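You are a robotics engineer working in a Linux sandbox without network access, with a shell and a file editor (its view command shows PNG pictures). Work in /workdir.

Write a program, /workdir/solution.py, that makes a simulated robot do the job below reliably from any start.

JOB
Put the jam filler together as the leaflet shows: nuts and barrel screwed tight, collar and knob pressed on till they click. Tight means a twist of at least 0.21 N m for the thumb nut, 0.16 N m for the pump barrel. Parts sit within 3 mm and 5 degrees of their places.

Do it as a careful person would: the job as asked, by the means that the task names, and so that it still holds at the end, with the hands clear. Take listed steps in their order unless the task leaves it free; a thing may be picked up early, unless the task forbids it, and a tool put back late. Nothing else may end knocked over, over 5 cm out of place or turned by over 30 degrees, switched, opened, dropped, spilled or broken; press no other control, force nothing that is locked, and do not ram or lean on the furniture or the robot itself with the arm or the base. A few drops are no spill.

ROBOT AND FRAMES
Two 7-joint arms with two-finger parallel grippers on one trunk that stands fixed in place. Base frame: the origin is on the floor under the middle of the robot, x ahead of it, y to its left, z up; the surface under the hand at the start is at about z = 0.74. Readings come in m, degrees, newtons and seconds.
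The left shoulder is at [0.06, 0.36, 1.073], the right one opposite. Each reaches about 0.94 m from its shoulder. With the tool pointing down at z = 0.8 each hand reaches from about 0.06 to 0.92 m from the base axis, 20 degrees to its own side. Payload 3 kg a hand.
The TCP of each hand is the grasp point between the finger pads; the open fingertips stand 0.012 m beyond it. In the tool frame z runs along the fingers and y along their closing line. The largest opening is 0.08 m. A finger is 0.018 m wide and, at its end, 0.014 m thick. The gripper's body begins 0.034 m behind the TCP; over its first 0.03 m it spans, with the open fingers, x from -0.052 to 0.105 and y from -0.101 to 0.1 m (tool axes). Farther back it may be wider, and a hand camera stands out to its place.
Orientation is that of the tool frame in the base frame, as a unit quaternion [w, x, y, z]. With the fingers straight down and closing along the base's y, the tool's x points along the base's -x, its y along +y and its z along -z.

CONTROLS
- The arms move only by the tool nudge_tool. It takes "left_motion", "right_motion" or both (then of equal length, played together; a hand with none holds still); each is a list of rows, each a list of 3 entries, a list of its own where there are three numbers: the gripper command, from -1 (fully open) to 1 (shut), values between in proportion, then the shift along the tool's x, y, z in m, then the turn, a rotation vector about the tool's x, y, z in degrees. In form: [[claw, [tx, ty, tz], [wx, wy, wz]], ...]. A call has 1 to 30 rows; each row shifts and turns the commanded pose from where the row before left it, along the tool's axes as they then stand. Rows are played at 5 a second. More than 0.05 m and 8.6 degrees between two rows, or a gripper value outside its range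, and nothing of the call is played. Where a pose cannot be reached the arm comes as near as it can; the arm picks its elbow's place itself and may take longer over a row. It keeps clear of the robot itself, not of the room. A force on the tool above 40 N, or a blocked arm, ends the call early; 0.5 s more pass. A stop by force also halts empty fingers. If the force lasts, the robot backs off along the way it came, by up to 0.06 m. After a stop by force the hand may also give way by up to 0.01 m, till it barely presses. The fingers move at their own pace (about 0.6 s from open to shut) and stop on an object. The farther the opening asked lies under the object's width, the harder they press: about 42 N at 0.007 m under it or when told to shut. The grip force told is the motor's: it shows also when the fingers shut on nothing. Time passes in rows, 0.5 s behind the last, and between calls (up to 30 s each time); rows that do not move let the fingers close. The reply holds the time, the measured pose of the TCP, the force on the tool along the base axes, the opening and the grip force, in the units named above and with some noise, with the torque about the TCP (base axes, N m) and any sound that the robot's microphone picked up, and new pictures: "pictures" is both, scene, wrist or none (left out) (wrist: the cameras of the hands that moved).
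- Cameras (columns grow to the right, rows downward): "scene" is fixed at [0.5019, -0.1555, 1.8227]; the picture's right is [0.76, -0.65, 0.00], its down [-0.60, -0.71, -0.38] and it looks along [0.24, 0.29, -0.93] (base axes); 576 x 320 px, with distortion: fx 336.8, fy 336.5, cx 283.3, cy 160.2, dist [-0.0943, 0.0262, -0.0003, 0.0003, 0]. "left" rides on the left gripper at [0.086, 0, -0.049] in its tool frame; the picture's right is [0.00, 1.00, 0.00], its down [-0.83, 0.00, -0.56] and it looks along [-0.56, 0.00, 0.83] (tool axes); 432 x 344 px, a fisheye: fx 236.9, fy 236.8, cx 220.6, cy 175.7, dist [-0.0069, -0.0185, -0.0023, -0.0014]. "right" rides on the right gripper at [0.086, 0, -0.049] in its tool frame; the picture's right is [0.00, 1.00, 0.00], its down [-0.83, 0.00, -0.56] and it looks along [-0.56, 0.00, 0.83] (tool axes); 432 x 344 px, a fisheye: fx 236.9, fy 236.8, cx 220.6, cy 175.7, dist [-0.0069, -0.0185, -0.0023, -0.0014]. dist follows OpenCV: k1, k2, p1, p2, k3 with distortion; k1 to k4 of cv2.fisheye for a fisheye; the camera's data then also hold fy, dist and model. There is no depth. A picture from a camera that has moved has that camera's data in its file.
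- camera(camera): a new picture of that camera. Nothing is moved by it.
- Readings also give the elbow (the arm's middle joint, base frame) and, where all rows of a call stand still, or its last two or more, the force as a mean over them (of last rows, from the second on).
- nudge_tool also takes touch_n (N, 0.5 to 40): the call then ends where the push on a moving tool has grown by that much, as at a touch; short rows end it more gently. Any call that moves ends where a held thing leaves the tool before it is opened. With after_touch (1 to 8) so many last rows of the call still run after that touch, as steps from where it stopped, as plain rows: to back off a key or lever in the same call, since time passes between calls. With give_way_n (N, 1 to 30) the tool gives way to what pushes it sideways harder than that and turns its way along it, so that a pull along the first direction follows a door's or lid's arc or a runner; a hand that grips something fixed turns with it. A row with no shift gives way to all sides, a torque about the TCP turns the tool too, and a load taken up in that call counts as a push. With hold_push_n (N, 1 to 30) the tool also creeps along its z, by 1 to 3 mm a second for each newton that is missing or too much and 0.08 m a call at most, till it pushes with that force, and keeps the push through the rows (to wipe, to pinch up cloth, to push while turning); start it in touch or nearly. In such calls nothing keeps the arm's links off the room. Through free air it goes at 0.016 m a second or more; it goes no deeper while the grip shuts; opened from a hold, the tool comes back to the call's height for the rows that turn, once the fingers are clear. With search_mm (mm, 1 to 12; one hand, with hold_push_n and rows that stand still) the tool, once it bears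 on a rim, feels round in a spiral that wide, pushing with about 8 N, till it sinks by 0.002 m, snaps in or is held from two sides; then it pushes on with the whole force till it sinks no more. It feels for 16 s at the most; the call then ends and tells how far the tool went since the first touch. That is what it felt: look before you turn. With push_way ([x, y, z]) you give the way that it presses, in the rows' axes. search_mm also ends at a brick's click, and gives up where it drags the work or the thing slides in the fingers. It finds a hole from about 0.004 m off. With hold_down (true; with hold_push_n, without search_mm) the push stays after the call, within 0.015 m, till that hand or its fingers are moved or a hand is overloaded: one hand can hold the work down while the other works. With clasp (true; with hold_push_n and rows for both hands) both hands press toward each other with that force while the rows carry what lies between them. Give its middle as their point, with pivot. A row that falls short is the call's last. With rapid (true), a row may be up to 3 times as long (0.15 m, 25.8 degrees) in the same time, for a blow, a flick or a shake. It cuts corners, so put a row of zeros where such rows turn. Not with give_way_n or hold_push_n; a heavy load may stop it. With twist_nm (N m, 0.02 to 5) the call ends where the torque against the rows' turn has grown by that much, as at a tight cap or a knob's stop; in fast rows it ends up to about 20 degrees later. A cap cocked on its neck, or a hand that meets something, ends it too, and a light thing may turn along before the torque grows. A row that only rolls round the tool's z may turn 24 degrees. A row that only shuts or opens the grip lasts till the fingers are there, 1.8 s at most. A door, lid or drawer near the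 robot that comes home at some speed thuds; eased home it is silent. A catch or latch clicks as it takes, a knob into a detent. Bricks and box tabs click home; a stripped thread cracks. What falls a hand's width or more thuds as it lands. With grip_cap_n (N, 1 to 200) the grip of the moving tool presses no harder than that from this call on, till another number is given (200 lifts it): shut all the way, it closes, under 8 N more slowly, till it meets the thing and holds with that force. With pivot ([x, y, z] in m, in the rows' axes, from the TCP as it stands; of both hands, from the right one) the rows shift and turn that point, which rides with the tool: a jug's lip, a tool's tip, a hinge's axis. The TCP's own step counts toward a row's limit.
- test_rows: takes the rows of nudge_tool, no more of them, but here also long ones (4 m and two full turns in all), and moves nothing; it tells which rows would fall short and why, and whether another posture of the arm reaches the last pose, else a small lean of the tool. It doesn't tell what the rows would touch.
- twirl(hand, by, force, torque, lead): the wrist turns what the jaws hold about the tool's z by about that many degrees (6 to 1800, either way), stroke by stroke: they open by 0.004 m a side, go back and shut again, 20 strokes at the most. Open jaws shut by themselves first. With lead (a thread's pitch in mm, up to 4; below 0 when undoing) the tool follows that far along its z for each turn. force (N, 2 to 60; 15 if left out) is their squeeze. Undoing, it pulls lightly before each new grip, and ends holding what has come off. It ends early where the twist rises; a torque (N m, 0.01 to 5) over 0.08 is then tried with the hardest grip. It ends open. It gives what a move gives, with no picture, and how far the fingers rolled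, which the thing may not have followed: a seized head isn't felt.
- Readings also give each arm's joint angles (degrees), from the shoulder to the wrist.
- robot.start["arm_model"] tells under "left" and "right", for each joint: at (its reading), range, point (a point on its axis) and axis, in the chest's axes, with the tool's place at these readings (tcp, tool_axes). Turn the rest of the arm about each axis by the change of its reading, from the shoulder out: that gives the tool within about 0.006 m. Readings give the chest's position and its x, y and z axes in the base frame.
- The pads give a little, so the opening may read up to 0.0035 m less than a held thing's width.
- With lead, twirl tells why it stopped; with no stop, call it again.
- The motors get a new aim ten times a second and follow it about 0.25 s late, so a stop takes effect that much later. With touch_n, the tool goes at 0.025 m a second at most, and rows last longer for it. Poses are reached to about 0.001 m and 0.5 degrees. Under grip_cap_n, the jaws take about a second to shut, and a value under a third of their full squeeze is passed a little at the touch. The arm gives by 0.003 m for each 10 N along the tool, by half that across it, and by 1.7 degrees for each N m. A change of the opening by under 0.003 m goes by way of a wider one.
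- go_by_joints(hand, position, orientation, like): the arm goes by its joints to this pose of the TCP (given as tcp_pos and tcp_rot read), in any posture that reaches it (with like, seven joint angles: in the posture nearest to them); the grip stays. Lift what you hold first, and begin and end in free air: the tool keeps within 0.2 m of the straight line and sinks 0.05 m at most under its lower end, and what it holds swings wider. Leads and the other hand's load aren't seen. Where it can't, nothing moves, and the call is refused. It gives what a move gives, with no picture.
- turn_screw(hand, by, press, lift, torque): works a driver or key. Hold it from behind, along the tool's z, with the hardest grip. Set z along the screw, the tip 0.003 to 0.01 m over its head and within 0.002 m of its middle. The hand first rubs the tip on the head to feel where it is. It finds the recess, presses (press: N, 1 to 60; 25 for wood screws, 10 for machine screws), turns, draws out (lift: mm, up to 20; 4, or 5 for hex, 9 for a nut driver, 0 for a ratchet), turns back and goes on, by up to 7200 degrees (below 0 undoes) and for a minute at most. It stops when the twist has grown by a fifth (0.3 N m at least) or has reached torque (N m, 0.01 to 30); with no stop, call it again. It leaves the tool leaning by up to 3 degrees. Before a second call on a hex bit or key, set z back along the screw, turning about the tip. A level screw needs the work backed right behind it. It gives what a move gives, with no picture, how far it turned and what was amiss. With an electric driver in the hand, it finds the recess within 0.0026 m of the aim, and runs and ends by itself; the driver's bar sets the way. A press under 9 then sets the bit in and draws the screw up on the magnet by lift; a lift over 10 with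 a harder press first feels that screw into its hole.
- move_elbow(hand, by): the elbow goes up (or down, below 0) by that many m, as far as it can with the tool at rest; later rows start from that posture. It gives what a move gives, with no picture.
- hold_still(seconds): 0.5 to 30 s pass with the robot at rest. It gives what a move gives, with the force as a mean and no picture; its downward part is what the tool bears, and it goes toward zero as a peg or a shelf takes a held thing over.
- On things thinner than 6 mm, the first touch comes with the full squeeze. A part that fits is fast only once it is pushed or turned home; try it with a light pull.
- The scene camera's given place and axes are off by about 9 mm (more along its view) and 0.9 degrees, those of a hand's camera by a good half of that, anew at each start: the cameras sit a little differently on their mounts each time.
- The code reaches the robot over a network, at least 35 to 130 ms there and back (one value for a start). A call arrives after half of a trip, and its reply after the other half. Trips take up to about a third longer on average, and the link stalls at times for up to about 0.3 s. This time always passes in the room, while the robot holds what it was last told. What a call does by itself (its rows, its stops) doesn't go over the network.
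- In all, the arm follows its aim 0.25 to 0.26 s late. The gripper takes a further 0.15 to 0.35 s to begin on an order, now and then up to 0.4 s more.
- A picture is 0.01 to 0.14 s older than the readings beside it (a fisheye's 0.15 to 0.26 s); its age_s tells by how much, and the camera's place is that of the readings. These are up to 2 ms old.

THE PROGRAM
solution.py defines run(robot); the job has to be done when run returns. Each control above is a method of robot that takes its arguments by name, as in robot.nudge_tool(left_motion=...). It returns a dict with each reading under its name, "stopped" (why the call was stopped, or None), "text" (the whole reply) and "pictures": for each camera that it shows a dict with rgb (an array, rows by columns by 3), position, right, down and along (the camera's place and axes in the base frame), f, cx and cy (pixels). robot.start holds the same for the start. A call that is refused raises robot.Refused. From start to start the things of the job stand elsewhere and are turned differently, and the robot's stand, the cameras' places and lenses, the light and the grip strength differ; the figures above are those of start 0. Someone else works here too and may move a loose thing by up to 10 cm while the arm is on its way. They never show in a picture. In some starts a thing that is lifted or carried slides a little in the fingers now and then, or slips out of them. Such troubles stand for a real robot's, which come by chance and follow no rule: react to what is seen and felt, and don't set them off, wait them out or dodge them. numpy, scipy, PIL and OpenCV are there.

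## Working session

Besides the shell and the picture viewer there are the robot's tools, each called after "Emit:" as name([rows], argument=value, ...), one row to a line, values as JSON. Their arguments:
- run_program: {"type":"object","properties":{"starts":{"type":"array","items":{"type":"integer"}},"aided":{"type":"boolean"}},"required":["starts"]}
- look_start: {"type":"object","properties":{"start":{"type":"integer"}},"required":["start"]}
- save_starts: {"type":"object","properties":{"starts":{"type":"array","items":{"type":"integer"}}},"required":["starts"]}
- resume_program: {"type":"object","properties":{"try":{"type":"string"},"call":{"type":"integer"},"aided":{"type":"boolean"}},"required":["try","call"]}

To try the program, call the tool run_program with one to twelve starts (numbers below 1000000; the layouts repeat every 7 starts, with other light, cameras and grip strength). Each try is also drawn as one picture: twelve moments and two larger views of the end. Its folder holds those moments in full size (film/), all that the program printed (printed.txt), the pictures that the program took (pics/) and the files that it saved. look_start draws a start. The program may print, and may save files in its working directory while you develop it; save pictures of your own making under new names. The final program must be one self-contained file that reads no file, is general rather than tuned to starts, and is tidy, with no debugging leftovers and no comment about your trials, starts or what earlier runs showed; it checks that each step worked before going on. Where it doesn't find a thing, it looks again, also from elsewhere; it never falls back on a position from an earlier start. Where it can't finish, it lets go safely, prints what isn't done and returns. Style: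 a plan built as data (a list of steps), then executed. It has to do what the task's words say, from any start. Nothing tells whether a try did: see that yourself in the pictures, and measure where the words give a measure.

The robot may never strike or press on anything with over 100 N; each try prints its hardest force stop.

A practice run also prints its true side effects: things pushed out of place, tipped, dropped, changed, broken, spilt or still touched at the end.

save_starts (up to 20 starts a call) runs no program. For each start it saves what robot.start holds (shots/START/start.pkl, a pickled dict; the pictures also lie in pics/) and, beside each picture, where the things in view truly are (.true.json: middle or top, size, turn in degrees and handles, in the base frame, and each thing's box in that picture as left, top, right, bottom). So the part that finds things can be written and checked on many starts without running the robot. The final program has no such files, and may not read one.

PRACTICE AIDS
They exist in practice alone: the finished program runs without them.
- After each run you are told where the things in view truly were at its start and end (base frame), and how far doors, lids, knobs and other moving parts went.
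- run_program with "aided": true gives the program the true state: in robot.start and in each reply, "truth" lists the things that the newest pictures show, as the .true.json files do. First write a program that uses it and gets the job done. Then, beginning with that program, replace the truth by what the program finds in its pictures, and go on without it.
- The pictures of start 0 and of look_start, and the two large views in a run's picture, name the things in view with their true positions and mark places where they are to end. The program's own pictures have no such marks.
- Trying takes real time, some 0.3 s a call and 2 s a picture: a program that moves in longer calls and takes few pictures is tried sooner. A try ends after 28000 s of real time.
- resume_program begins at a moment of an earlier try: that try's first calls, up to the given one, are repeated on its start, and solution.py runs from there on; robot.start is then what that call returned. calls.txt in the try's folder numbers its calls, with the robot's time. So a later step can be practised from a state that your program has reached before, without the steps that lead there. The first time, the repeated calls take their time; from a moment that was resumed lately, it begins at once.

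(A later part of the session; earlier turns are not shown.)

```bash
cd /workdir && sed -n 1,270p src/e_handling.py
```

```text
# ---------------------------------------------------------------- handling things

@dataclass(frozen=True)
class Grip:
    """Where the pads' middle goes on a thing, its width there and the play of the open fingers (mm).

    At a pitch of 0 the fingers come from the thing's top, at 180 from its foot.
    """
    point: tuple
    width: float
    play: float = 9
    spins: tuple = (0,)
    pitches: tuple = tuple(range(-140, 141, 10))
    asides: tuple = (0,)
    depth: float = 3

    @property
    def opening(self):
        return round(self.width + 2 * self.play)

    @cached_property
    def holds(self):
        """The tool poses, in the thing's frame, that make this grip."""
        ways = [(tool_axes(spin, pitch), aside) for spin, pitch, aside in product(self.spins, self.pitches, self.asides)]
        return [frame((self.point + axes @ (0, aside, -self.depth)) * MM, axes) for axes, aside in ways]


ALL_ROUND = tuple(range(0, 360, 15))
SPINS = np.array([frame(axes=turn(UP * spin)) for spin in ALL_ROUND])
FROM_FOOT = tuple(range(90, 271, 10))
GRIPS = {
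    "block": [Grip((0, 0, 19), 48, 11, spins=(0, 180), pitches=(0,))],
    "nut": [Grip((0, 0, 11), 28), Grip((0, 0, 12), 28, depth=5), Grip((0, 0, 10), 28, pitches=FROM_FOOT, depth=9)],
    "nozzle": [Grip((0, 0, 31), 18.4, 7), Grip((0, 0, 29), 18.4, 7, depth=7.5)],
    "barrel": [Grip((0, 0, 60), 27.8), Grip((0, 0, 35), 35.6), Grip((0, 0, 13), 27.8, pitches=FROM_FOOT)],
    "piston": [Grip((0, 0, 98), 7.9), Grip((0, 0, 14), 19.6, 7, pitches=FROM_FOOT, depth=7.5)],
    "collar": [Grip((0, 0, 13), 36.8), Grip((0, 0, 6), 36.8, pitches=FROM_FOOT, depth=5)],
    "knob": [Grip((0, 0, 23), 37), Grip((0, 0, 5), 16.6, pitches=FROM_FOOT, depth=4)],
    "cage": [Grip((0, 0, 29), 27.4), Grip((0, 0, 7), 27.4, pitches=FROM_FOOT)],
    "ball": [Grip((0, 0, 9), 18, 6, depth=7.5)],
    "hopper": [Grip((0, 0, 88), 3.2, 8, pitches=(0, 10, 20, -20, 40), asides=(-46.4, 46.4)),
               Grip((0, 0, 10), 35.4, pitches=FROM_FOOT)],
    "lid": [Grip((0, 0, 27), 23)],
}
NEVER = -np.inf
MEETING = np.array([0.62, 0, TABLE + 0.28])
VIEWPOINTS = ((0, 0), (-80, 15), (60, 15))


def sweep(shape, poses, every=3):
    return np.vstack([apply(pose, shape.skin[::every]) for pose in poses])


def spins_of(thing):
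    """The turns about its own axis that leave a thing as it is."""
    return SPINS[:1] if thing.kind in ("base", "block") else SPINS


def drawn_back(tool, by):
    return tool @ frame((0, 0, -by))


class Worker:
    """Both arms at work on the scene."""

    def __init__(self, robot):
        self.arms = self.left, self.right = Arm(robot, "left"), Arm(robot, "right")
        self.scene = Scene()
        self.reserved = np.zeros((0, 3))
        self.tried = Counter()

    def other(self, arm):
        return self.left if arm is self.right else self.right

    # ------------------------------------------------------------ getting about

    @staticmethod
    def room(arm, pose, cloud, floor=TABLE):
        """How near a hand and its load come to a cloud or to a height."""
        shapes = [(HAND, pose), (arm.fingers, pose)] + ([(arm.load.shape, pose @ arm.load.offset)] if arm.load else [])
        return min(min(clearance(shape, at, cloud), lowest(shape, at) - floor) for shape, at in shapes)

    def route(self, arm, goal):
        """Poses that lead to a goal over what lies between; a load goes slowly and no higher than need be."""
        cloud = self.scene.cloud(arm.load)
        step, climb = (0.018, 0.016) if arm.load else (0.036, 0.022)
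        floor = TABLE + (0.008 if arm.load else 0.033 if apart(arm.pose, goal) < 0.08 else 0.088)
        level = [arm.pose] + arm.line(arm.pose, shifted(goal, UP * (arm.pose - goal)[2, 3]), step)
        rows = np.arange(len(level))
        slopes = climb * np.maximum(np.abs(rows[:, None] - rows) - 1, 0)
        needed = np.full(len(level), min(arm.pose[2, 3], goal[2, 3]))
        needed[[0, -1]] = arm.pose[2, 3], goal[2, 3]
        while needed.max() < 1.17:
            heights = (needed - slopes).max(1)
            across = [arm.within_reach(shifted(pose, UP * (height - pose[2, 3])), 6 * MM)
                      for pose, height in zip(level, heights)]
            blocked = np.array([self.room(arm, pose, cloud, floor) < 0.012 for pose in across])
            if not blocked.any():
                up = arm.line(arm.pose, shifted(level[0], UP * (heights[0] - level[0][2, 3])), climb)
                down = arm.line(shifted(goal, UP * (heights[-1] - goal[2, 3])), goal, climb)
                ends = [[arm.within_reach(pose, MM) for pose in leg] for leg in (up, down)]
                return ends[0] + across[1:] + ends[1]
            needed[blocked] = heights[blocked] + 0.012
        raise Setback("there is no clear way for the hand")

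    def withdraw(self, arm):
        if apart(arm.pose, arm.rest) > 0.03:
            arm.follow(self.route(arm, arm.rest))

    def travel(self, arm, goal):
        self.withdraw(self.other(arm))
        arm.follow(self.route(arm, goal))

    def with_room(self, arm, pose):
        """The pose, raised as far as is needed to leave room round the hand."""
        cloud = self.scene.cloud(arm.load)
        while self.room(arm, pose, cloud) < 0.015:
            pose = arm.within_reach(shifted(pose, 0.01 * UP), 0.01)
        return pose

    def view(self, arm, target, distance, winding=0.0, lean=0.0):
        self.travel(arm, self.with_room(arm, arm.vantage(target, distance, winding, lean)))
        return arm.look()

    def views(self, target, distance):
        """Pictures of a place from three sides, by the nearer hand unless one is loaded."""
        arm = max(self.arms, key=lambda arm: (arm.load is not None, -length(target - arm.shoulder)))
        return [self.view(arm, target, distance, *viewpoint) for viewpoint in VIEWPOINTS]

    def locate(self, thing):
        """Looks for a lost thing, first round where it was last seen and then all along the counter."""
        scene = self.scene
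        last = ground(apply(thing.last_pose, thing.shape.middle))
        along = [np.array([scene.front + 0.22, y, TABLE]) for y in (0.55, 0.3, 0.05, -0.2)]
        best = 0.0, None
        for target in [last] + sorted(along, key=lambda target: length(target - last)):
            pictures = self.views(target, 0.27)
            trace("LOST", thing.name, pictures[0].number, target, [(t['centre'], t['yaw'], t['tilt']) for t in DEV['truth'] if KIND.get(t['name']) == thing.kind])  #DEV
            scene.refresh(pictures)
            if thing.kind not in RESTS:
                if scene.find(thing, pictures):
                    return
                continue
            for place in scene.suspects(thing, pictures, target):
                close = self.views(place, 0.15 + thing.shape.radius)
                best = max([best] + scene.hunt(thing, close, place, 0.035), key=first)
                trace("CLOSE", thing.name, close[0].number, place, best[0])  #DEV
                if best[0] > 0.75:
                    break
            if best[0] > 0.75:
                break
        merit, pose = best
        if merit < 0.48:
            raise Setback(f"the {thing.name} is nowhere to be seen")
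        if thing.kind != "block":
            pose = frame(pose[:3, 3], attitude(bearing(pose[:3, 2]) + 90, tilt_of(pose)))
        log("LOCATED", thing, pose, merit, pictures[0])  #DEV
        thing.found(pose, merit)

    # ------------------------------------------------------------ choosing a hold

    @staticmethod
    def ease(arm, tool, widths, clouds=None, leeway=0.0):
        """How much room and reach a hand has on coming down to a pose; NEVER if too little.

        The clouds are the things around and the thing itself; without them only the counter counts.
        """
        lean, askew = 180 - tilt_of(tool), abs(tool[2, 1])
        if lean > 52 + 4 * leeway / MM or askew > 0.25:
            return NEVER
        winding, slack = arm.winding(tool), min(arm.slack(tool), arm.slack(shifted(tool, 0.04 * UP)))
        if not -180 < winding < 95 or slack < 4 * MM - leeway:
            return NEVER
        shut, wide = (fingers(round(width)) for width in widths)
        body, tips = lowest(HAND, tool) - TABLE, lowest(wide, tool) - TABLE
        for rise in (0, 0.015, 0.03, 0.05, 0.08):
            pose = shifted(tool, rise * UP)
            if clouds:
                body = min(body, *[clearance(HAND, pose, cloud) for cloud in clouds])
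                tips = min(tips, *[clearance(shape, pose, clouds[0], 5 * MM) for shape in (wide, shut)[:1 if rise else 2]])
            if body < 4 * MM - leeway or tips < 0.7 * MM - leeway:
                return NEVER
        room = (min(body, 0.015) + min(tips, 0.004) + min(slack, 0.012) / 2) / MM
        return room - 0.1 * lean - 10 * askew - 0.015 * abs(winding)

    def easiest(self, arm, thing, pose, hold, widths, cloud, leeway=0.0):
        """The ease and pose of the best way to have this hold on a thing at a pose."""
        clouds = cloud, apply(pose, thing.shape.skin)
        hopes = [(self.ease(arm, tool, widths, None, leeway), tool) for tool in pose @ spins_of(thing) @ hold]
        best = NEVER, None
        for hope, tool in sorted(hopes, key=first, reverse=True):
            if hope > best[0] + 0.3:
                best = max(best, (self.ease(arm, tool, widths, clouds, leeway), tool), key=first)
        return best

    def ways(self, thing, pose, grips, ignored=(), among=None):
        """The ease and tool pose of every arm, grip and hold that works on a thing at a pose."""
        cloud = self.scene.cloud(thing, *ignored)
        cloud = cloud[within(cloud, pose[None, :3, 3], 0.3)]
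        found = {(arm, grip, index): self.easiest(arm, thing, pose, hold, (grip.width, grip.opening), cloud)
                 for arm in self.arms for grip in grips for index, hold in enumerate(grip.holds)
                 if among is None or (arm, grip, index) in among}
        return {key: way for key, way in found.items() if way[0] > NEVER}

    def choose(self, thing, goal, grips, ignored=()):
        """The arm, grip and hold that serve best both where a thing is and where it is to go."""
        here = self.ways(thing, thing.pose, grips, ignored)
        there = self.ways(thing, goal, grips, ignored, here)
        merits = {key: here[key][0] + there[key][0] - 12 * grips.index(key[1]) - 3 * self.tried[key] for key in there}
        if not merits:
            return None
        key = max(merits, key=merits.get)
        self.tried[key] += 1
        trace("choose", thing.name, key[0].side, grips.index(key[1]), merits[key], round(key[0].winding(here[key][1])), round(length(split(here[key][1], 0)[1])), round(length(split(there[key][1], 0)[1])))  #DEV
        return key[0], key[1], inverse(thing.pose) @ here[key][1]

    def make_way(self, thing, goal, grips):
        """Chooses a hold, first putting small things aside if there is none without that."""
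        choice = self.choose(thing, goal, grips)
        if choice is None:
            choice = self.choose(thing, goal, grips, self.scene.small())
            if choice is not None:
                self.clear_for(thing, choice[1], [pose @ choice[2] for pose in (thing.pose, goal)])
        return choice

    def tool_for(self, arm, goal):
        """The best tool pose that has the load at a goal, or None."""
        thing, width = arm.load, arm.opening / MM + 1
        ease, tool = self.easiest(arm, thing, goal, inverse(thing.offset), (width, width + 11),
                                  self.scene.cloud(thing), 2.5 * MM)
        return tool if ease > NEVER else None

    # ------------------------------------------------------------ taking and leaving

    def check(self, thing, *pictures):
        """Measures a resting thing anew; if it has gone, the step has to start over."""
        if not any([self.scene.confirm(thing, picture) for picture in pictures]):
            thing.root.lose()
            raise Setback(f"the {thing.root.name} is not where it was")

    @staticmethod
    def shut_on(arm, thing, grip):
        arm.grip(0)
        if not max(1, grip.width - 4.5) < arm.opening / MM < grip.width + 2:
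            raise Setback(f"the fingers missed the {thing.name}")

    def seize(self, arm, thing, grip, hold):
        """Comes down over a thing, looking twice on the way, and shuts the fingers on it."""
        arm.claw = 1 - grip.opening * MM / 0.04
        self.travel(arm, shifted(thing.pose @ hold, 0.045 * UP))
        self.check(thing, arm.look())
        arm.settle(shifted(thing.pose @ hold, 0.045 * UP), 3 * MM)
        if arm.feel(thing.pose @ hold, 4, 4 * MM) and apart(arm.pose, thing.pose @ hold) > 3.5 * MM:
            raise Setback(f"the fingers met something on their way to the {thing.name}")
        self.check(thing, arm.look())
        arm.settle(thing.pose @ hold, 0.8 * MM, 3)
        self.shut_on(arm, thing, grip)

    @staticmethod
    def take_up(arm, thing, hold):
        """Notes that a thing now rides in the fingers, which have centred it between them."""
        error = apply(inverse(thing.pose @ hold), arm.pose[:3, 3])
        thing.last_pose = thing.pose
        thing.carrier, thing.offset = arm, frame(-error * (1, 0, 1)) @ inverse(hold)
        arm.load, thing.views, thing.fitted, thing.merit = thing, [], False, 1.0

    def pick(self, thing, arm, grip, hold):
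        self.seize(arm, thing, grip, hold)
```

```bash
cd /workdir && sed -n 271,520p src/e_handling.py
```

```text
        self.take_up(arm, thing, hold)

    @staticmethod
    def keep_hold(arm):
        if not arm.holding:
            raise Setback(f"the {arm.load.name} has slipped out of the fingers")

    def deliver(self, arm, tool):
        """Carries the load to a pose and measures how it sits, for it may have slid or turned on the way."""
        self.travel(arm, arm.within_reach(shifted(tool, 0.03 * UP), 3 * MM))
        above, early = arm.pose, arm.look()
        self.keep_hold(arm)
        arm.move(arm.within_reach(tool, MM), 0.012)
        late = arm.look()
        self.keep_hold(arm)
        thing, tool = arm.load, arm.pose
        pictures = [early.carried(tool @ inverse(above)), late]
        pose, quality = fit(thing.shape, thing.pose, pictures, (1, 0.3, 0.5, 0.3, 0.5, 0.4), tool)
        shifts = np.array(list(product(np.arange(-14, 14.1), [0], np.arange(-8, 22.1)))) * MM @ tool[:3, :3].T
        starts = [scan(thing.shape, spun(thing.pose, pitch, tool[:3, 3], tool[:3, 1]), pictures, shifts)
                  for pitch in (0, -8, 8, -16, 16, -26, 26)]
        for start, _ in starts[:1] + sorted(starts[1:], key=lambda start: -start[1])[:2]:
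            slid = fit(thing.shape, start, pictures, (3, 0.3, 3, 0.3, 3, 0.4), tool)
            pose, quality = slid if slid[1] > quality + 0.1 else (pose, quality)
        log("held", thing, pose, quality, late)  #DEV
        if quality < 0.35:
            raise Setback(f"the {thing.name} is not to be seen in the fingers")
        thing.pose = pose
        return early, late

    @staticmethod
    def let_go(arm, play=6 * MM, way=0.04 * UP):
        """Opens the fingers and takes them away."""
        arm.grip(arm.opening + 2 * play)
        if arm.load:
            arm.load.attach(None)
            arm.load = None
        arm.move(arm.within_reach(shifted(arm.pose, way), MM), 0.012)

    def fetch(self, thing, goal, detours=2):
        """Gets a thing into a hand that can take it to a goal; returns the arm and its pose there."""
        if thing.carrier not in self.arms:
            choice = self.make_way(thing, goal, GRIPS[thing.kind])
            if choice is not None:
                self.pick(thing, *choice)
        arm = thing.carrier
        tool = self.tool_for(arm, goal) if arm in self.arms else None
        if tool is not None:
            return arm, tool
        if not detours:
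            raise Setback(f"no hand can take the {thing.name} to its place")
        if arm in self.arms:
            self.set_aside(arm)
        else:
            self.restand(thing, goal)
        return self.fetch(thing, goal, detours - 1)

    def put_down(self, thing, goal):
        """Takes a thing to another place on the counter."""
        arm, tool = self.fetch(thing, goal, 0)
        self.deliver(arm, shifted(tool, 0.022 * UP))
        tool = shifted(tool, UP * (TABLE - lowest(thing.shape, tool @ thing.offset)))
        arm.feel(shifted(tool, -3 * MM * UP), 2, 2 * MM)
        self.keep_hold(arm)
        self.let_go(arm)
        thing.pose = shifted(goal, (thing.middle - apply(goal, thing.shape.middle)) * (1, 1, 0))

    # ------------------------------------------------------------ making room

    def places(self, thing, near, tilt, swept=(), count=8):
        """Poses on bare parts of the counter, well apart and off the swept clouds; roomy and near ones first."""
        taken = np.vstack([self.scene.cloud(thing), self.reserved, *swept])[:, :2]
        footprint = apply(rested(thing.shape, np.zeros(3), 0, tilt), thing.shape.corners)[:, :2]
        radius = float(np.linalg.norm(footprint, axis=1).max())
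        spread = self.scene.cloud()[:, 1]
        spots = np.array([(x, y, TABLE) for x in np.arange(self.scene.front + max(radius + 0.025, 0.05), 0.9, 0.01)
                          for y in np.arange(min(spread.min(), -0.2) - 0.03, max(spread.max(), 0.5) + 0.03, 0.01)])
        room = cKDTree(taken).query(spots[:, :2])[0] - radius
        order = np.argsort(np.linalg.norm(spots - near, axis=1) - 6 * np.minimum(room, 0.05))
        chosen = []
        for spot in spots[order][room[order] > 0.012]:
            if len(chosen) < count and all(length(spot - other) > 0.04 for other in chosen):
                chosen.append(spot)
        yaws = range(0, 360, 45) if tilt % 180 else (0,)
        return [rested(thing.shape, spot, yaw, tilt) for spot in chosen for yaw in yaws]

    def set_aside(self, arm):
        """Frees a hand by putting its load down, the right way up if that can be done."""
        thing = arm.load
        goals = [thing.last_pose] if thing.kind == "block" else []
        for tilt in RESTS[thing.kind]:
            goals += self.places(thing, ground(thing.middle), tilt)
        for goal in goals:
            if self.tool_for(arm, goal) is not None:
                return self.put_down(thing, goal)
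        raise Setback(f"there is no room to put the {thing.name} down")

    def clear_away(self, swept, spared=None, margin=0.012):
        """Puts aside the small things that lie in a swept cloud."""
        for thing in self.scene.small():
            if thing is not spared and clearance(thing.shape, thing.pose, swept) < margin:
                arm = self.right if thing.name in RACK else self.left
                goals = [goal for goal in self.places(thing, ground(thing.middle), 0, [swept], 30)
                         if arm.slack(frame(goal[:3, 3] + 0.02 * UP, FINGERS_DOWN)) > 0.015]
                if not goals:
                    raise Setback(f"there is no room to put the {thing.name} aside")
                trace("aside", thing.name, thing.place, goals[0][:3, 3])  #DEV
                self.put_down(thing, goals[0])

    def clear_for(self, thing, grip, tools):
        """Puts aside what is in the way of a hand that comes down to these poses."""
        tools = [shifted(tool, rise * UP) for tool in tools for rise in (0, 0.03)]
        self.clear_away(np.vstack([sweep(shape, tools) for shape in (HAND, fingers(grip.opening))]), thing, 0.005)

    def drag(self, thing, grips, by, result):
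        """Slides a thing along the counter by a handle."""
        choice = self.make_way(thing, shifted(thing.pose, by), grips)
        if choice is None:
            raise Setback(f"the {thing.name} is out of reach")
        arm, grip, hold = choice
        self.seize(arm, thing, grip, hold)
        arm.feel(shifted(arm.pose, by), 30, 5 * MM)
        self.let_go(arm, 0.012)
        thing.pose, thing.views = result, []
        if not self.scene.find(thing, [self.view(arm, thing.middle, 0.24)]):
            thing.lose()
            raise Setback(f"the {thing.name} is not where it was drawn to")

    # ------------------------------------------------------------ changing the hold

    def restand(self, thing, goal):
        """Puts a thing where, and the way up that, a hand can take it on to its goal."""
        upright, *others = RESTS[thing.kind]
        spot = self.stopover(thing, goal, upright)
        if spot is None and abs(tilt_of(thing.pose) - upright) > 30:
            spot = self.turn_over(thing, upright)
        for tilt in others:
            if spot is None and tilt < tilt_of(thing.pose) + 10:
                spot = self.stopover(thing, goal, tilt)
        if spot is None:
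            raise Setback(f"no hand can take the {thing.name} to its place")
        self.put_down(thing, spot)

    def stopover(self, thing, goal, tilt):
        """A pose on the counter that one hold can bring a thing to and another take it on from, or None."""
        grips = GRIPS[thing.kind]
        start = self.ways(thing, thing.pose, grips, self.scene.small()).keys()
        end = self.ways(thing, goal, grips).keys()
        best, choice = NEVER, None
        for pose in self.places(thing, np.array([self.scene.front + 0.1, 0, TABLE]), tilt, count=4 if tilt else 12):
            there = self.ways(thing, pose, grips, among=start | end)
            merit = sum(max((there[key][0] for key in side & there.keys()), default=NEVER) for side in (start, end))
            if merit > best:
                best, choice = merit, pose
        trace("stopover", thing.name, tilt, choice is not None and choice[:3, 3], best)  #DEV
        return choice

    def meeting(self, giver, given, taken):
        """The merit and pose of a thing between the hands, with these holds on it, that suit the wrists best."""
        across = unit(given[:3, 2] - taken[:3, 2])
        side = unit(cross(across, given[:3, 1]))
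        axes = turn(UP * 90 * (1 + giver.outward)) @ np.array([side, across, cross(side, across)])
        best = NEVER, None
        for roll in ALL_ROUND:
            pose = frame(axes=turn((0, roll, 0)) @ axes)
            pose = shifted(pose, MEETING - apply(pose, (given + taken)[:3, 3] / 2))
            tools = (giver, pose @ given), (self.other(giver), pose @ taken)
            if all(tool[2, 2] < 0.02 and abs(tool[0, 2]) < 0.3 and -170 < arm.winding(tool) < 130 for arm, tool in tools):
                best = max(best, (-sum(tool[2, 2] + 0.01 * abs(arm.winding(tool)) for arm, tool in tools), pose), key=first)
        return best

    def takeover(self, thing, giver, given, width, offers):
        """The best of the other hand's offers to take a thing that is so held: merit, grip, hold, meeting."""
        steps = (0, 0.015, 0.03, 0.06)
        leaving = [drawn_back(given, by) for by in steps]
        cloud = np.vstack([sweep(HAND, leaving, 2), sweep(fingers(round(width)), [given], 1),
                           sweep(fingers(round(width) + 12), leaving, 1)])
        best = NEVER, None, None, None
        for (arm, grip, index), spin in product(offers, (0, 90, 180, 270)):
            if arm is not giver:
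                taken = frame(axes=turn(UP * (bearing(given[:3, 1]) + spin))) @ grip.holds[index]
                coming = [drawn_back(taken, by) for by in steps]
                tips = min(clearance(fingers(round(grip.width)), taken, cloud),
                           *[clearance(fingers(grip.opening), tool, cloud) for tool in coming])
                body = min(clearance(HAND, tool, cloud) for tool in coming) if tips > 2 * MM else 0
                if body > 6 * MM:
                    comfort, pose = self.meeting(giver, given, taken)
                    merit = (min(tips, 0.006) + body / 2) / MM + comfort + offers[arm, grip, index][0] / 2
                    best = max(best, (merit, grip, taken, pose), key=first)
        return best

    def turn_over(self, thing, tilt):
        """Passes a thing from hand to hand so that it can be put down at a tilt; returns where, or None."""
        grips = GRIPS[thing.kind]
        spots, offers = {}, {}
        for arm in self.arms:
            for spot in self.places(thing, np.array([self.scene.front + 0.1, 0.1 * arm.outward, TABLE]), tilt):
                found = {key: way for key, way in self.ways(thing, spot, grips).items() if key[0] is arm}
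                if len(found) >= 3:
                    spots[arm] = spot
                    offers.update(sorted(found.items(), key=lambda item: -item[1][0])[:6])
                    break
        picks = self.ways(thing, thing.pose, grips) or self.ways(thing, thing.pose, grips, self.scene.small())
        merits = {key: ease + self.takeover(thing, key[0], inverse(thing.pose) @ tool, key[1].width, offers)[0]
                  for key, (ease, tool) in sorted(picks.items(), key=lambda item: -item[1][0])[:16]}
        if max(merits.values(), default=NEVER) == NEVER:
            return None
        giver, grip, _ = key = max(merits, key=merits.get)
        given = inverse(thing.pose) @ picks[key][1]
        trace("turn over", thing.name, giver.side, grips.index(grip), merits[key], round(length(split(picks[key][1], 0)[1])))  #DEV
        self.clear_for(thing, grip, [picks[key][1]])
        self.pick(thing, giver, grip, given)
        self.deliver(giver, self.takeover(thing, giver, given, grip.width, offers)[3] @ given)
        self.hand_over(giver, *self.takeover(thing, giver, inverse(thing.offset), grip.width, offers)[1:])
        return spots[self.other(giver)]

    def hand_over(self, giver, grip, hold, meeting):
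        thing, taker = giver.load, self.other(giver)
        if meeting is None:
            raise Setback(f"the {thing.name} cannot change hands as it is held")
        self.travel(giver, meeting @ inverse(thing.offset))
        taker.claw = 1 - grip.opening * MM / 0.04
        tool = thing.pose @ hold
        trace("meet", [(a.side, round(a.winding(t)), t[:3, 2].round(2)) for a, t in ((giver, giver.pose), (taker, tool))])  #DEV
        taker.follow(self.route(taker, drawn_back(tool, 0.14)))
        leaver = taker
        try:
            taker.move(drawn_back(tool, 0.04), 0.015)
            taker.settle(drawn_back(tool, 0.04), MM, 2)
            taker.look()  #DEV
            if taker.feel(tool, 4, 4 * MM) or apart(taker.pose, tool) > 5 * MM:
                raise Setback(f"the {taker.side} hand does not get at the {thing.name}")
            taker.settle(tool, 0.8 * MM, 3)
            self.shut_on(taker, thing, grip)
            self.take_up(taker, thing, hold)
            leaver, giver.load = giver, None
        finally:
            self.let_go(leaver, way=-0.14 * leaver.pose[:3, 2])
            self.withdraw(leaver)
```

```bash
cd /workdir && cat src/f_job.py
```

```text
# ---------------------------------------------------------------- getting ready

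STUDS = [(82 * side, 25, 66) for side in SIDES]
SOCKETS = [(45 * side, -39, 16) for side in SIDES]
CALIBRATION_VIEWS = ((0.23, 0, 0), (0.2, 75, 10), (0.16, -40, 15), (0.2, -95, 10), (0.2, -170, 25))


def calibrate_on_base(worker, arm):
    """Learns how a hand's camera sits from views of the base; returns the pictures."""
    scene, base = worker.scene, worker.scene["base"]
    pictures = [worker.view(arm, base.middle, *view) for view in CALIBRATION_VIEWS]
    before = arm.mount
    quality = calibrate(arm, base, pictures, scene.screens(base))
    trace("calibrated", arm.side, quality, arm.mount[:3, 3] / MM, turn_of(arm.mount))  #DEV
    if quality < 0.75:
        arm.mount = before
        raise Setback("the views of the base do not agree")
    return pictures


def survey(worker):
    """Finds the base, calibrates the left camera on it and finds everything else."""
    scene, arm = worker.scene, worker.left
    ahead = [np.array([arm.shoulder[0] + 0.74, y, TABLE]) for y in (0.45, -0.1, 0.17)]
    for viewpoint in VIEWPOINTS:
        pictures = [worker.view(arm, target, 0.36, *viewpoint) for target in ahead]
        if any(scene.find(scene["base"], [picture]) for picture in pictures[::-1]):
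            break
    else:
        raise Setback("the base is not to be seen")
    pictures += calibrate_on_base(worker, arm)
    scene.find_front(pictures)
    trace("front", scene.front)  #DEV
    for name in LOOSE[1:]:
        if not scene.find(scene[name], pictures):
            scene[name].last_pose = scene["base"].pose
            worker.locate(scene[name])
        if name == "board":
            scene.stock_board(pictures[1:3])


def calibrate_right(worker):
    worker.check(worker.scene["base"], worker.view(worker.left, worker.scene["base"].middle, 0.24))
    calibrate_on_base(worker, worker.right)


def work_place(scene):
    """Where the base is to stand: near the front, between both arms' reach and clear of the board."""
    board = apply(scene["board"].pose, scene["board"].shape.skin)
    pose = frame((scene.front + 0.13, 0.17, TABLE), turn(-70 * UP))
    while clearance(scene["base"].shape, pose, board, 0.04) < 0.03:
        pose = shifted(pose, (0, 0.005, 0))
    return pose


def towed(pose, stud, by):
    """The poses that the base passes through when a stud is drawn along and its other end trails."""
    stud = np.array([*stud[:2], 0]) * MM
    tail = -stud * 1.3
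    poses = [pose]
    for _ in range(12):
        front, rear = apply(poses[-1], [stud, tail])
        poses.append(spun(shifted(poses[-1], by / 12), wrap(bearing(front + by / 12 - rear) - bearing(front - rear)),
                          front + by / 12))
    return poses


def draw_base_in(worker):
    """Draws the base, by one stud and then the other, to where a hand can stand upright over it."""
    scene, base = worker.scene, worker.scene["base"]
    goal = work_place(scene)
    studs = np.array(STUDS) * MM
    heavy = np.vstack([apply(scene[name].pose, scene[name].shape.skin) for name in ("board", "block")])

    worker.reserved = np.vstack([sweep(base.shape, [base.pose, goal, goal @ frame((0, -0.06, 0))]),
                                 sweep(scene["block"].shape, block_way(worker))])
    doomed = [thing for thing in scene.small() if clearance(thing.shape, thing.pose, sweep(base.shape, [goal])) < 0.012]

    def off(pose):
        return np.linalg.norm(apply(pose, studs) - apply(goal, studs), axis=1)

    def cost(path):
        cramped = 0.012 - min(clearance(base.shape, pose, heavy) for pose in path[1:])
        in_way = [thing for thing in scene.small() if thing not in doomed
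                  and clearance(thing.shape, thing.pose, sweep(base.shape, path[::3])) < 0.012]
        return off(path[-1]).sum() + 20 * max(0.0, cramped) + 0.05 * len(in_way)

    for _ in range(7):
        if off(base.pose).max() < 0.015:
            return
        pulls = [(stud, share * (apply(goal, at) - apply(base.pose, at)) + (0, aside, 0))
                 for stud, at in zip(STUDS, studs) for share in (1, 0.5) for aside in (0, 0.015, 0.03)]
        stud, by = min(pulls, key=lambda pull: cost(towed(base.pose, *pull)))
        path = towed(base.pose, stud, by)
        trace("tow", stud, by, path[-1][:2, 3], bearing(path[-1][:3, 0]))  #DEV
        worker.clear_away(sweep(base.shape, path))
        across = bearing(by) - bearing(base.pose[:3, 0]) + 90
        grips = [Grip(stud, 8, 12, tuple(across + end + side * askew for end in (0, 180) for side in SIDES),
                      (-30, -20, -10, 0, 10, 20, 30)) for askew in (0, 20, 40, 60)]
        worker.drag(base, grips, by, path[-1])
    raise Setback("the base does not come to its place")


def block_way(worker):
    """The poses that the block passes on its way to where the left hand can lift it upright."""
    block, arm = worker.scene["block"], worker.left
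    short = 0.012 - arm.slack(frame(block.place + 0.02 * UP, FINGERS_DOWN))
    by = -heading(arm.facing(block.place)) * (short + 5 * MM if short > 4 * MM else 0)
    return [shifted(block.pose, by * share) for share in np.linspace(0, 1, 8)]


def draw_block_in(worker):
    """Draws the block within reach by one of its sockets."""
    block, arm = worker.scene["block"], worker.left
    for _ in range(3):
        path = block_way(worker)
        by = path[-1][:3, 3] - block.place
        if length(by) < MM:
            return
        sockets = sorted(SOCKETS, key=lambda at: length(apply(block.pose, np.array(at) * MM) - arm.shoulder))
        worker.clear_away(sweep(block.shape, path), margin=0.008)
        worker.drag(block, [Grip(socket, 19.6, 8, (90,), (0, 10, 20, 30)) for socket in sockets], by, path[-1])
    raise Setback("the block does not come within reach")


# ---------------------------------------------------------------- the leaflet's steps

@dataclass(frozen=True)
class Seat:
    """Where a part belongs on another and how it gets there, in millimetres along its own axis.

    It meets the other part when it is travel short of its place, and is let go rest short of it.
    """
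    part: str
    on: str
    place: tuple
    travel: float
    rest: float = 0
    lying: bool = False
    snaps: bool = False
    sunk: bool = False

    def pose(self, scene, short=0.0):
        axes = FORWARDS if self.lying else np.eye(3)
        return scene[self.on].pose @ frame(np.array(self.place) * MM, axes) @ frame(short * MM * UP)

    def settled(self, scene):
        """The part's pose once it is let go: one that lies in its socket sags a little."""
        return spun(self.pose(scene), 2.5 * self.lying, axis=scene[self.on].pose[:3, 0])

    def short(self, scene):
        """How far the part is believed to be from its place."""
        return apply(inverse(self.pose(scene)), scene[self.part].place)[2] / MM

    def fill(self, scene, short):
        """Notes that the part is in this seat."""
        part = scene[self.part]
        part.carrier, part.fitted = scene[self.on], True
        part.pose = self.pose(scene, short)


class Fitting:
    """A part in a hand on its way into its seat."""

    def __init__(self, worker, seat):
        self.worker, self.scene, self.seat = worker, worker.scene, seat
        self.part = self.scene[seat.part]
        self.arm, tool = worker.fetch(self.part, seat.pose(self.scene, seat.rest), 0 if self.part.fitted else 2)
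        self.spin = inverse(seat.pose(self.scene, seat.rest)) @ tool @ self.part.offset
        self.arm.heard.clear()

    def tool(self, short):
        """The tool pose that has the part so many millimetres short of its place."""
        return self.seat.pose(self.scene, short) @ self.spin @ inverse(self.part.offset)

    @property
    def done(self):
        if self.seat.snaps:
            return [sound for sound in self.arm.heard if sound in ("snap", "pop")][-1:] == ["snap"]
        return self.seat.short(self.scene) < self.seat.rest + 1.8

    def present(self):
        """Holds the part before its seat, with a fresh look at both."""
        early, late = self.worker.deliver(self.arm, self.tool(self.seat.travel + 20))
        if self.seat is not BLOCK:
            self.worker.check(self.scene["base"], early, late)
        self.arm.move(self.arm.within_reach(self.tool(self.seat.travel + 12), MM), 0.01)
        self.arm.settle(self.tool(self.seat.travel + 3), 0.8 * MM, 3)

    def insert(self):
        """Feels the part in, searching round where it catches; draws it back if it will not go."""
        arm, seat = self.arm, self.seat
        way = -seat.pose(self.scene)[:3, 2]
        touched = arm.feel(self.tool(seat.rest - 5), 4)
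        trace("felt", touched, apply(inverse(seat.pose(self.scene)), self.part.place) / MM)  #DEV
        for _ in range(2):
            self.worker.keep_hold(arm)
            if self.done or not touched:
                break
            if seat.snaps and seat.short(self.scene) < 3.5:
                arm.push(way, 18, 12)
            else:
                arm.push(way, 8, search_mm=3)
            trace("searched", apply(inverse(seat.pose(self.scene)), self.part.place) / MM)  #DEV
        self.worker.keep_hold(arm)
        if not (touched and self.done):
            arm.move(shifted(arm.pose, way * MM * (seat.short(self.scene) - seat.travel - 12)), 4 * MM)
            raise Setback(f"the {self.part.name} does not go in")

    def finish(self):
        self.worker.let_go(self.arm)
        self.seat.fill(self.scene, self.seat.rest)
        self.scene.touched()


def measure(worker, seat, expected, picture):
    """How far a picture shows a part to be short of its place; None if it is not in its seat."""
    scene = worker.scene
    if not scene.confirm(scene["base"], picture):
        return None
    if seat.sunk:
        mouth = apply(seat.pose(scene), rings([(2, 16), (4, 16)]) * MM)
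        trace("mouth", np.median(picture.colours(picture.project(mouth)[None])[..., 0]))  #DEV
        return 0.0 if np.median(picture.colours(picture.project(mouth)[None])[..., 0]) > 0.17 else None
    pose, quality = scene.sound(scene[seat.part], seat.settled(scene), expected, seat.travel, picture)
    tell(picture.arm, scene[seat.part].kind)  #DEV
    return apply(inverse(seat.settled(scene)), pose[:3, 3])[2] / MM if quality >= SEEN else None


def seat_views(worker, seat):
    """Pictures of a seat from one side after another."""
    target = apply(seat.pose(worker.scene), worker.scene[seat.part].shape.middle)
    return (worker.view(worker.left, target, 0.2, *viewpoint) for viewpoint in VIEWPOINTS)


def inspect(worker, seat, short, pictures):
    """Checks that a part is in its seat and no more than so far short; in doubt it looks from other sides."""
    part, measured = worker.scene[seat.part], []
    for picture in chain(pictures, seat_views(worker, seat)):
        measured += [found for found in [measure(worker, seat, short, picture)] if found is not None]
        trace("short", measured)  #DEV
        if measured and measured[-1] < short + 2.5:
            return seat.fill(worker.scene, short)
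    if len(measured) < 2:
        part.lose()
        raise Setback(f"the {part.name} is not in its seat")
    seat.fill(worker.scene, np.median(measured))
    part.finished = False
    raise Setback(f"the {part.name} is {np.median(measured):.0f} mm short of its place")


def put_in(worker, seat):
    """Puts a part in its seat, or pushes it on if it is part of the way in."""
    begun = worker.scene[seat.part].fitted
    if begun and not seat.snaps and seat.short(worker.scene) < seat.rest + 2.5:
        return
    fitting = Fitting(worker, seat)
    if not begun:
        fitting.present()
    fitting.insert()
    fitting.finish()
    inspect(worker, seat, seat.rest, [fitting.arm.look()])


def mount_block(worker, seat):
    """Looks at the base first, for the block will hide it, and lifts the block over it only from close by."""
    block, base = worker.scene["block"], worker.scene["base"]
    if block.carrier is None:
        draw_block_in(worker)
        worker.check(base, worker.view(worker.left, base.middle, 0.2))
        arm, tool = worker.fetch(block, seat.pose(worker.scene))
        beside = shifted(tool, base.pose[:3, :3] @ (0, 0.1, -0.018))
        worker.travel(arm, worker.with_room(arm, arm.within_reach(beside, 8 * MM)))
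    put_in(worker, seat)


def drop_in(worker, seat):
    """Lets a part go just over the mouth of its seat, and looks whether it shows in there."""
    if not worker.scene[seat.part].fitted:
        fitting = Fitting(worker, seat)
        fitting.present()
        fitting.arm.feel(fitting.tool(seat.rest), 2)
        trace("felt", apply(inverse(seat.pose(worker.scene)), fitting.part.place) / MM)  #DEV
        worker.keep_hold(fitting.arm)
        fitting.finish()
    inspect(worker, seat, 0, [])


def screw_in(worker, seat, twist, pitch):
    """Starts a part on its thread and turns it until it takes well over the twist that counts as tight."""
    put_in(worker, seat)
    scene, part = worker.scene, worker.scene[seat.part]
    for margin in (1.33, 1.15):
        choice = worker.make_way(part, part.pose, [replace(GRIPS[part.kind][0], pitches=(0,))])
        if choice is None:
            raise Setback(f"no hand can stand over the {part.name}")
        arm, grip, hold = choice
        worker.seize(arm, part, grip, hold)
        arm.roll(90, 8, hold_push_n=4)
        for _ in range(8):
            arm.call("twirl", hand=arm.side, by=1440, force=15, torque=margin * twist, lead=pitch)
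            if arm.stopped or arm.pose[2, 3] < (seat.pose(scene, -2) @ hold)[2, 3]:
                break
        tight = "torque asked" in (arm.stopped or "")
        worker.let_go(arm)
        seat.fill(scene, 0)
        scene.touched()
        inspect(worker, seat, 0, [arm.look()])
        if tight:
            return
    raise Setback(f"the {part.name} does not get tight")


def review(worker):
    """Looks the finished filler over; a part that has come out of place has its step done again."""
    picture = worker.view(worker.left, worker.scene["block"].middle + 0.03 * UP, 0.3, 0, 25)
    for seat in (LEFT_NOZZLE, RIGHT_NOZZLE, KNOB, HOPPER, LID):
        inspect(worker, seat, 0, [picture])


# ---------------------------------------------------------------- the plan

@dataclass(frozen=True)
class Step:
    title: str
    action: object
    seat: Seat = None
    details: tuple = ()

    def carry_out(self, worker):
        if self.seat is None:
            return self.action(worker)
        self.action(worker, self.seat, *self.details)
        worker.scene[self.seat.part].finished = True


BLOCK = Seat("block", "base", (0, 25, 39.5), 50)
LEFT_NUT = Seat("left nut", "block", (-82, 0, 31.8), 18, rest=8.5)
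RIGHT_NUT = Seat("right nut", "block", (82, 0, 31.8), 18, rest=8.5)
LEFT_NOZZLE = Seat("left nozzle", "block", (-45, -24.5, 15.8), 18, lying=True)
RIGHT_NOZZLE = Seat("right nozzle", "block", (45, -24.5, 15.8), 18, lying=True)
BARREL = Seat("barrel", "block", (36, 0, 14.2), 18, rest=5)
PISTON = Seat("piston", "barrel", (0, 0, 0), 75)
COLLAR = Seat("collar", "barrel", (0, 0, 67), 45, snaps=True)
KNOB = Seat("knob", "piston", (0, 0, 100.3), 12, snaps=True)
CAGE = Seat("cage", "block", (-36, 0, 14.2), 18)
BALL = Seat("ball", "cage", (0, 0, 20.3), 20, rest=20, sunk=True)
HOPPER = Seat("hopper", "block", (-36, 0, 31.8), 19)
LID = Seat("lid", "hopper", (0, 0, 92.2), 8)
NUT_THREAD, BARREL_THREAD = (0.21, 1.25), (0.16, 1.5)

PLAN = [
    Step("find the parts", survey),
    Step("calibrate the right camera", calibrate_right),
    Step("draw the base within reach", draw_base_in),
    Step("block onto the studs", mount_block, BLOCK),
    Step("left thumb nut screwed tight", screw_in, LEFT_NUT, NUT_THREAD),
    Step("right thumb nut screwed tight", screw_in, RIGHT_NUT, NUT_THREAD),
    Step("left nozzle into its socket", put_in, LEFT_NOZZLE),
    Step("right nozzle into its socket", put_in, RIGHT_NOZZLE),
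    Step("pump barrel screwed tight", screw_in, BARREL, BARREL_THREAD),
    Step("piston into the barrel", put_in, PISTON),
    Step("collar pressed onto the barrel", put_in, COLLAR),
    Step("knob pressed onto the rod", put_in, KNOB),
    Step("valve cage into the blue ring", put_in, CAGE),
    Step("valve ball into the cage", drop_in, BALL),
    Step("hopper over the cage", put_in, HOPPER),
    Step("lid onto the hopper", put_in, LID),
    Step("look the filler over", review),
]
SEATS = {step.seat.part: step.seat for step in PLAN if step.seat}
ATTEMPTS = 6


def free_hands(worker):
    """Notes what has slipped out of the fingers, and takes empty hands off whatever they are at."""
    for arm in worker.arms:
        arm.pause()
        if arm.load and not arm.holding:
            trace("DROPPED", arm.load.name, arm.load.middle)  #DEV
            arm.load.lose()
            arm.load = None
        if arm.load is None and apart(arm.pose, arm.rest) > 0.03:
            worker.let_go(arm)


def fell_in(worker, thing):
    """Whether a thing that was lost at its seat has landed in it."""
    scene, seat = worker.scene, SEATS.get(thing.name)
    if seat is None or not scene[seat.on].known or length((thing.last_pose - seat.pose(scene))[:2, 3]) > 0.03:
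        return False
    found = [measure(worker, seat, seat.rest, picture) for picture in seat_views(worker, seat)]
    found = [short for short in found if short is not None]
    if len(found) > 1:
        seat.fill(scene, np.median(found))
    return thing.known


def recover(worker, failures):
    """Gets ready for another try: finds what is lost, and after repeated failures gives up the hold."""
    free_hands(worker)
    things = worker.scene.things.values()
    for _ in things:
        lost = next((thing for thing in things if thing.lost), None)
        if lost and not fell_in(worker, lost):
            worker.locate(lost)
    for arm in worker.arms:
        if arm.load and failures % 2 == 0 and arm.load is not worker.scene["ball"]:
            worker.set_aside(arm)


def leave(worker, troubles):
    """Puts down what a hand still holds, and takes both hands clear of the counter."""
    for arm, action in product(worker.arms, (worker.set_aside, worker.withdraw)):
        try:
            if action == worker.withdraw or arm.load:
                action(arm)
        except troubles as trouble:
            print(f"leaving: {trouble}")


def run(robot):
    robot = Logged(robot)  #DEV
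    worker, troubles = Worker(robot), (Setback, robot.Refused)
    done, failures, shaken = set(), Counter(), False
    prepare(worker, done)  #DEV

    def due():
        return [step for step in PLAN if not (worker.scene[step.seat.part].finished if step.seat else step in done)]

    while due() and failures[due()[0]] < ATTEMPTS:
        step = due()[0]
        begin(worker, PLAN.index(step), step.title)  #DEV
        try:
            if shaken:
                recover(worker, failures[step])
            shaken = False
            step.carry_out(worker)
            done.add(step)
        except troubles as trouble:
            trace("SETBACK", trouble)  #DEV
            print(f"{step.title}: {trouble}")
            failures[step] += 1
            shaken = True
    if shaken:
        free_hands(worker)
    leave(worker, troubles)
    print("not done: " + "; ".join(step.title for step in due()) if due() else "the jam filler is put together")
```

```bash
cd /workdir && cat src/z_dev.py; ls -la tmp/h3.txt; ps aux | grep python | head; cat h3.py
```

```text
# ---------------------------------------------------------------- development aids
import pickle, base64, time, traceback
np.set_printoptions(suppress=True, precision=4, linewidth=250)
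KIND = {'filler base':'base','pump block':'block','jam nozzle':'nozzle','valve cage':'cage','valve ball':'ball','jam hopper':'hopper','hopper lid':'lid','piston':'piston','thumb nut':'nut','pump barrel':'barrel','barrel collar':'collar','pump knob':'knob','draining board':'board'}
DEV = {'calls': 0, 'time': 0.0, 'truth': [], 'pics': 0, 'worker': None, 'step': 0, 'shots': []}
def trace(*a):
    with open('log.txt', 'a') as f:
        print(f"{DEV['time']:6.1f}", *[round(x, 3) if isinstance(x, float) else x for x in a], file=f)
def show(p): return f"{(p[:3,3]*1e3).round(1)} yaw {bearing(p[:3,0]):.1f} lean {swing(UP,p[:3,2])[:2].round(1)}"
def log(tag, thing, pose, quality, picture):
    mid = apply(pose, thing.shape.middle)
    c = [t for t in DEV['truth'] if KIND.get(t['name']) == thing.kind]
    e = ''
    if c:
        t = min(c, key=lambda t: length(t['centre'] - mid)); e = f"err {((mid - t['centre'])*1e3).round(1)} tyaw {t['yaw']} ttilt {t['tilt']}"
    d = ((pose[:3,3]-thing.place)*1e3).round(1) if thing.known else ''
    if tag != 'weigh' and (tag != 'found' or quality > 0.4):
        trace('  ', tag, thing.name, f"q {quality:.2f} pic {getattr(picture,'number',None)}", show(pose), 'd', d, e)
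def state_of(w):
    cname = lambda c: None if c is None else getattr(c, 'name', None) or c.side
    return {'things': {n: (cname(t.carrier), None if t.offset is None else t.offset.tolist(), t.fitted) for n, t in w.scene.things.items()},
            'arms': {a.side: (a.mount.tolist(), a.claw, cname(a.load)) for a in w.arms}, 'front': w.scene.front, 'step': DEV['step'], 'calls': DEV['calls']}
def restore(w, s):
    by = {**w.scene.things, 'left': w.left, 'right': w.right, None: None}
    for n, (c, o, f) in s['things'].items():
        t = w.scene[n]; t.carrier, t.offset, t.fitted = by[c], None if o is None else np.array(o), f
    for a in w.arms:
        m, a.claw, l = s['arms'][a.side]; a.mount, a.load = np.array(m), by[l]
    w.scene.front = s['front']; DEV['calls'] = s['calls']; DEV['step'] = s['step']
def mark(w, name):
    if not DEV.get('fresh'): w.left.pause()
    open(f"state_{DEV['step']}{name and '_'+name}.txt", 'w').write(repr(state_of(w)))
    trace('MARK', DEV['step'], name, 'call', DEV['calls'])
class Stop(Exception): pass
def prepare(w, done):
    DEV['worker'] = w
    if STATE:
        restore(w, STATE)
    for n, s in enumerate(PLAN):
        if n < DEV['step'] or n in SKIP:
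            done.add(s)
            if s.seat: w.scene[s.seat.part].finished = True
    if 'experiment' in globals():
        experiment(w); raise Stop()
def begin(w, number, title):
    if number > LAST: raise Stop()
    DEV['step'] = number
    trace('=====', number, title); mark(w, '')
_look = Arm.look
def look(self):
    p = _look(self); p.number = DEV['pics']; DEV['pics'] += 1
    w = DEV['worker']
    pickle.dump({'side': self.side, 'pose': self.pose, 'opening': self.opening, 'state': state_of(w), 'data': {**DEV['data'], 'rgb': cv2.imencode('.png', DEV['data']['rgb'])[1]}, 'truth': DEV['truth']}, open(f'p{p.number}.pkl', 'wb'))
    return p
Arm.look = look
class Logged:
    def __init__(s, robot): s.r = robot; s.start = robot.start; s.Refused = robot.Refused
    def __getattr__(s, name):
        def call(**k):
            if DEV['time'] > DEV.get('limit', 2600): raise Stop()
            r = getattr(s.r, name)(**k); DEV['calls'] += 1
            if r.get('truth'): DEV['truth'] = r['truth']
            if name == 'camera':
                DEV['data'] = r['pictures'][k['camera']]; return r
            if name == 'test_rows': return r
            if name == 'hold_still' and k['seconds'] == 0.5: DEV['time'] = r['time']; return r
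            DEV['time'] = r['time']
            h = k.get('hand') or ('right' if 'right_motion' in k else 'left')
            if name == 'hold_still': h = DEV.get('hand', h)
            DEV['hand'] = h
            rows = k.get(h + '_motion', [])
            opts = {a: np.round(b, 2).tolist() for a, b in k.items() if 'motion' not in a and a != 'hand'}
            extra = [l for l in r['text'].split('\n') if l.strip() and not l.startswith(('time', 'left_', 'right_', 'chest', 'left joints', 'right joints'))]
            q = r[h + '_tcp_rot']; y, l = split(frame(axes=Rotation.from_quat([q[1], q[2], q[3], q[0]]).as_matrix()), 0)
            trace(f"#{DEV['calls']}", h[0], name if name != 'nudge_tool' else len(rows), opts or '', (np.array(r[h + '_tcp_pos']) * 1e3).round(1), f"y{y:.1f} t{length(l):.1f}", 'F', *r[h + '_force'], 'M', *r[h + '_moment'], 'w', round(r[h + '_grip_width'] * 1e3, 1), r[h + '_grasp_force'], *extra)
            return r
        return call
_run = run
def run(robot):
    t0 = time.time()
    try: _run(robot)
    except Stop: print('stop')
    except Exception:
        trace(traceback.format_exc()); print(traceback.format_exc()[-600:])
    print('step', DEV['step'], 'time', DEV['time'], 'pics', DEV['pics'], 'real', round(time.time() - t0))
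def tell(a, *names):
    T = DEV['truth']; B = [t for t in T if t['name'] == 'pump block']
    for t in T:
        if KIND.get(t['name']) in names and length(np.array(t['centre'][:2]) - a.pose[:2, 3]) < 0.07:
            rel = ''
            if B and t is not B[0]:
                rel = (apply(inverse(frame(np.array(B[0]['centre']) - 0.016 * UP, turn(UP * B[0]['yaw'])) @ frame((0, 0.009, 0))), t['centre']) / MM).round(1)
            trace('   TRUE', t['name'], t['centre'], t['yaw'], t['tilt'], t['foot_top_z'], rel)
def roll(a, by, step=12, **k):
    n = int(abs(by) / step + 0.99)
    a.call('nudge_tool', **{a.side + '_motion': [[a.claw, [0, 0, 0], [0, 0, by / n]]] * n}, **k)
-rw-r--r-- 1 agent agent 259 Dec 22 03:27 tmp/h3.txt
agent     7945  0.0  0.0   7696  3236 ?        S    03:26   0:00 timeout 560 python3 -u h3.py
agent     8075  0.0  0.0   4320  2640 ?        S    03:27   0:00 grep python
"""hunt offline: h3.py run start name first_pic span [x y]"""
import os; os.environ['OMP_NUM_THREADS']=os.environ['OPENBLAS_NUM_THREADS']='1'
from off import *
def go(run,s,name,n,span,at=None,top=4):
    d=rundir(run,s); P=[shot(d,n+k) for k in range(3)]; W=P[0].W; sc=W.scene; t=sc[name]
    for p in P: p.arm=P[0].arm
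    if t.offset is not None: t.lose()
    T=[x for x in P[0].truth if KIND.get(x['name'])==t.kind]
    if at is None:
        e=P[0].eye; r=e[:3,2]; at=e[:3,3]+r*(TABLE-e[2,3])/r[2]
    t0=time.time(); R=sc.hunt(t,P,np.array([*at[:2],TABLE]),span)
    print(run,s,n,'at',np.round(at,3),[(x['centre'],x['yaw'],x['tilt']) for x in T],f'{time.time()-t0:.0f}s')
    seen=[]
    for m,pose in R:
        key=(apply(pose,t.shape.middle),pose[:3,2],pose[:3,0])
        if len(seen)<top and all(length(key[0]-k[0])>0.004 or key[1]@k[1]<0.95 or (t.kind=='block' and key[2]@k[2]<0.9) for k in seen):
            seen.append(key); print('   ',round(m,2),key[0].round(3),'yaw',round(bearing(pose[:3,0])),'tilt',round(tilt_of(pose)))
    return P,t,R
if __name__=='__main__':
    ims=[]
    for a in ((23,28,'block',60),(23,28,'block',63),(23,29,'block',56),(23,37,'block',100),(23,37,'block',103),(23,35,'block',79)):
        P,t,R=go(*a,0.17)
        ims+=[overlay(P[0],[(t.shape,R[0][1])],400)]
    save('a',grid(ims,3))
```

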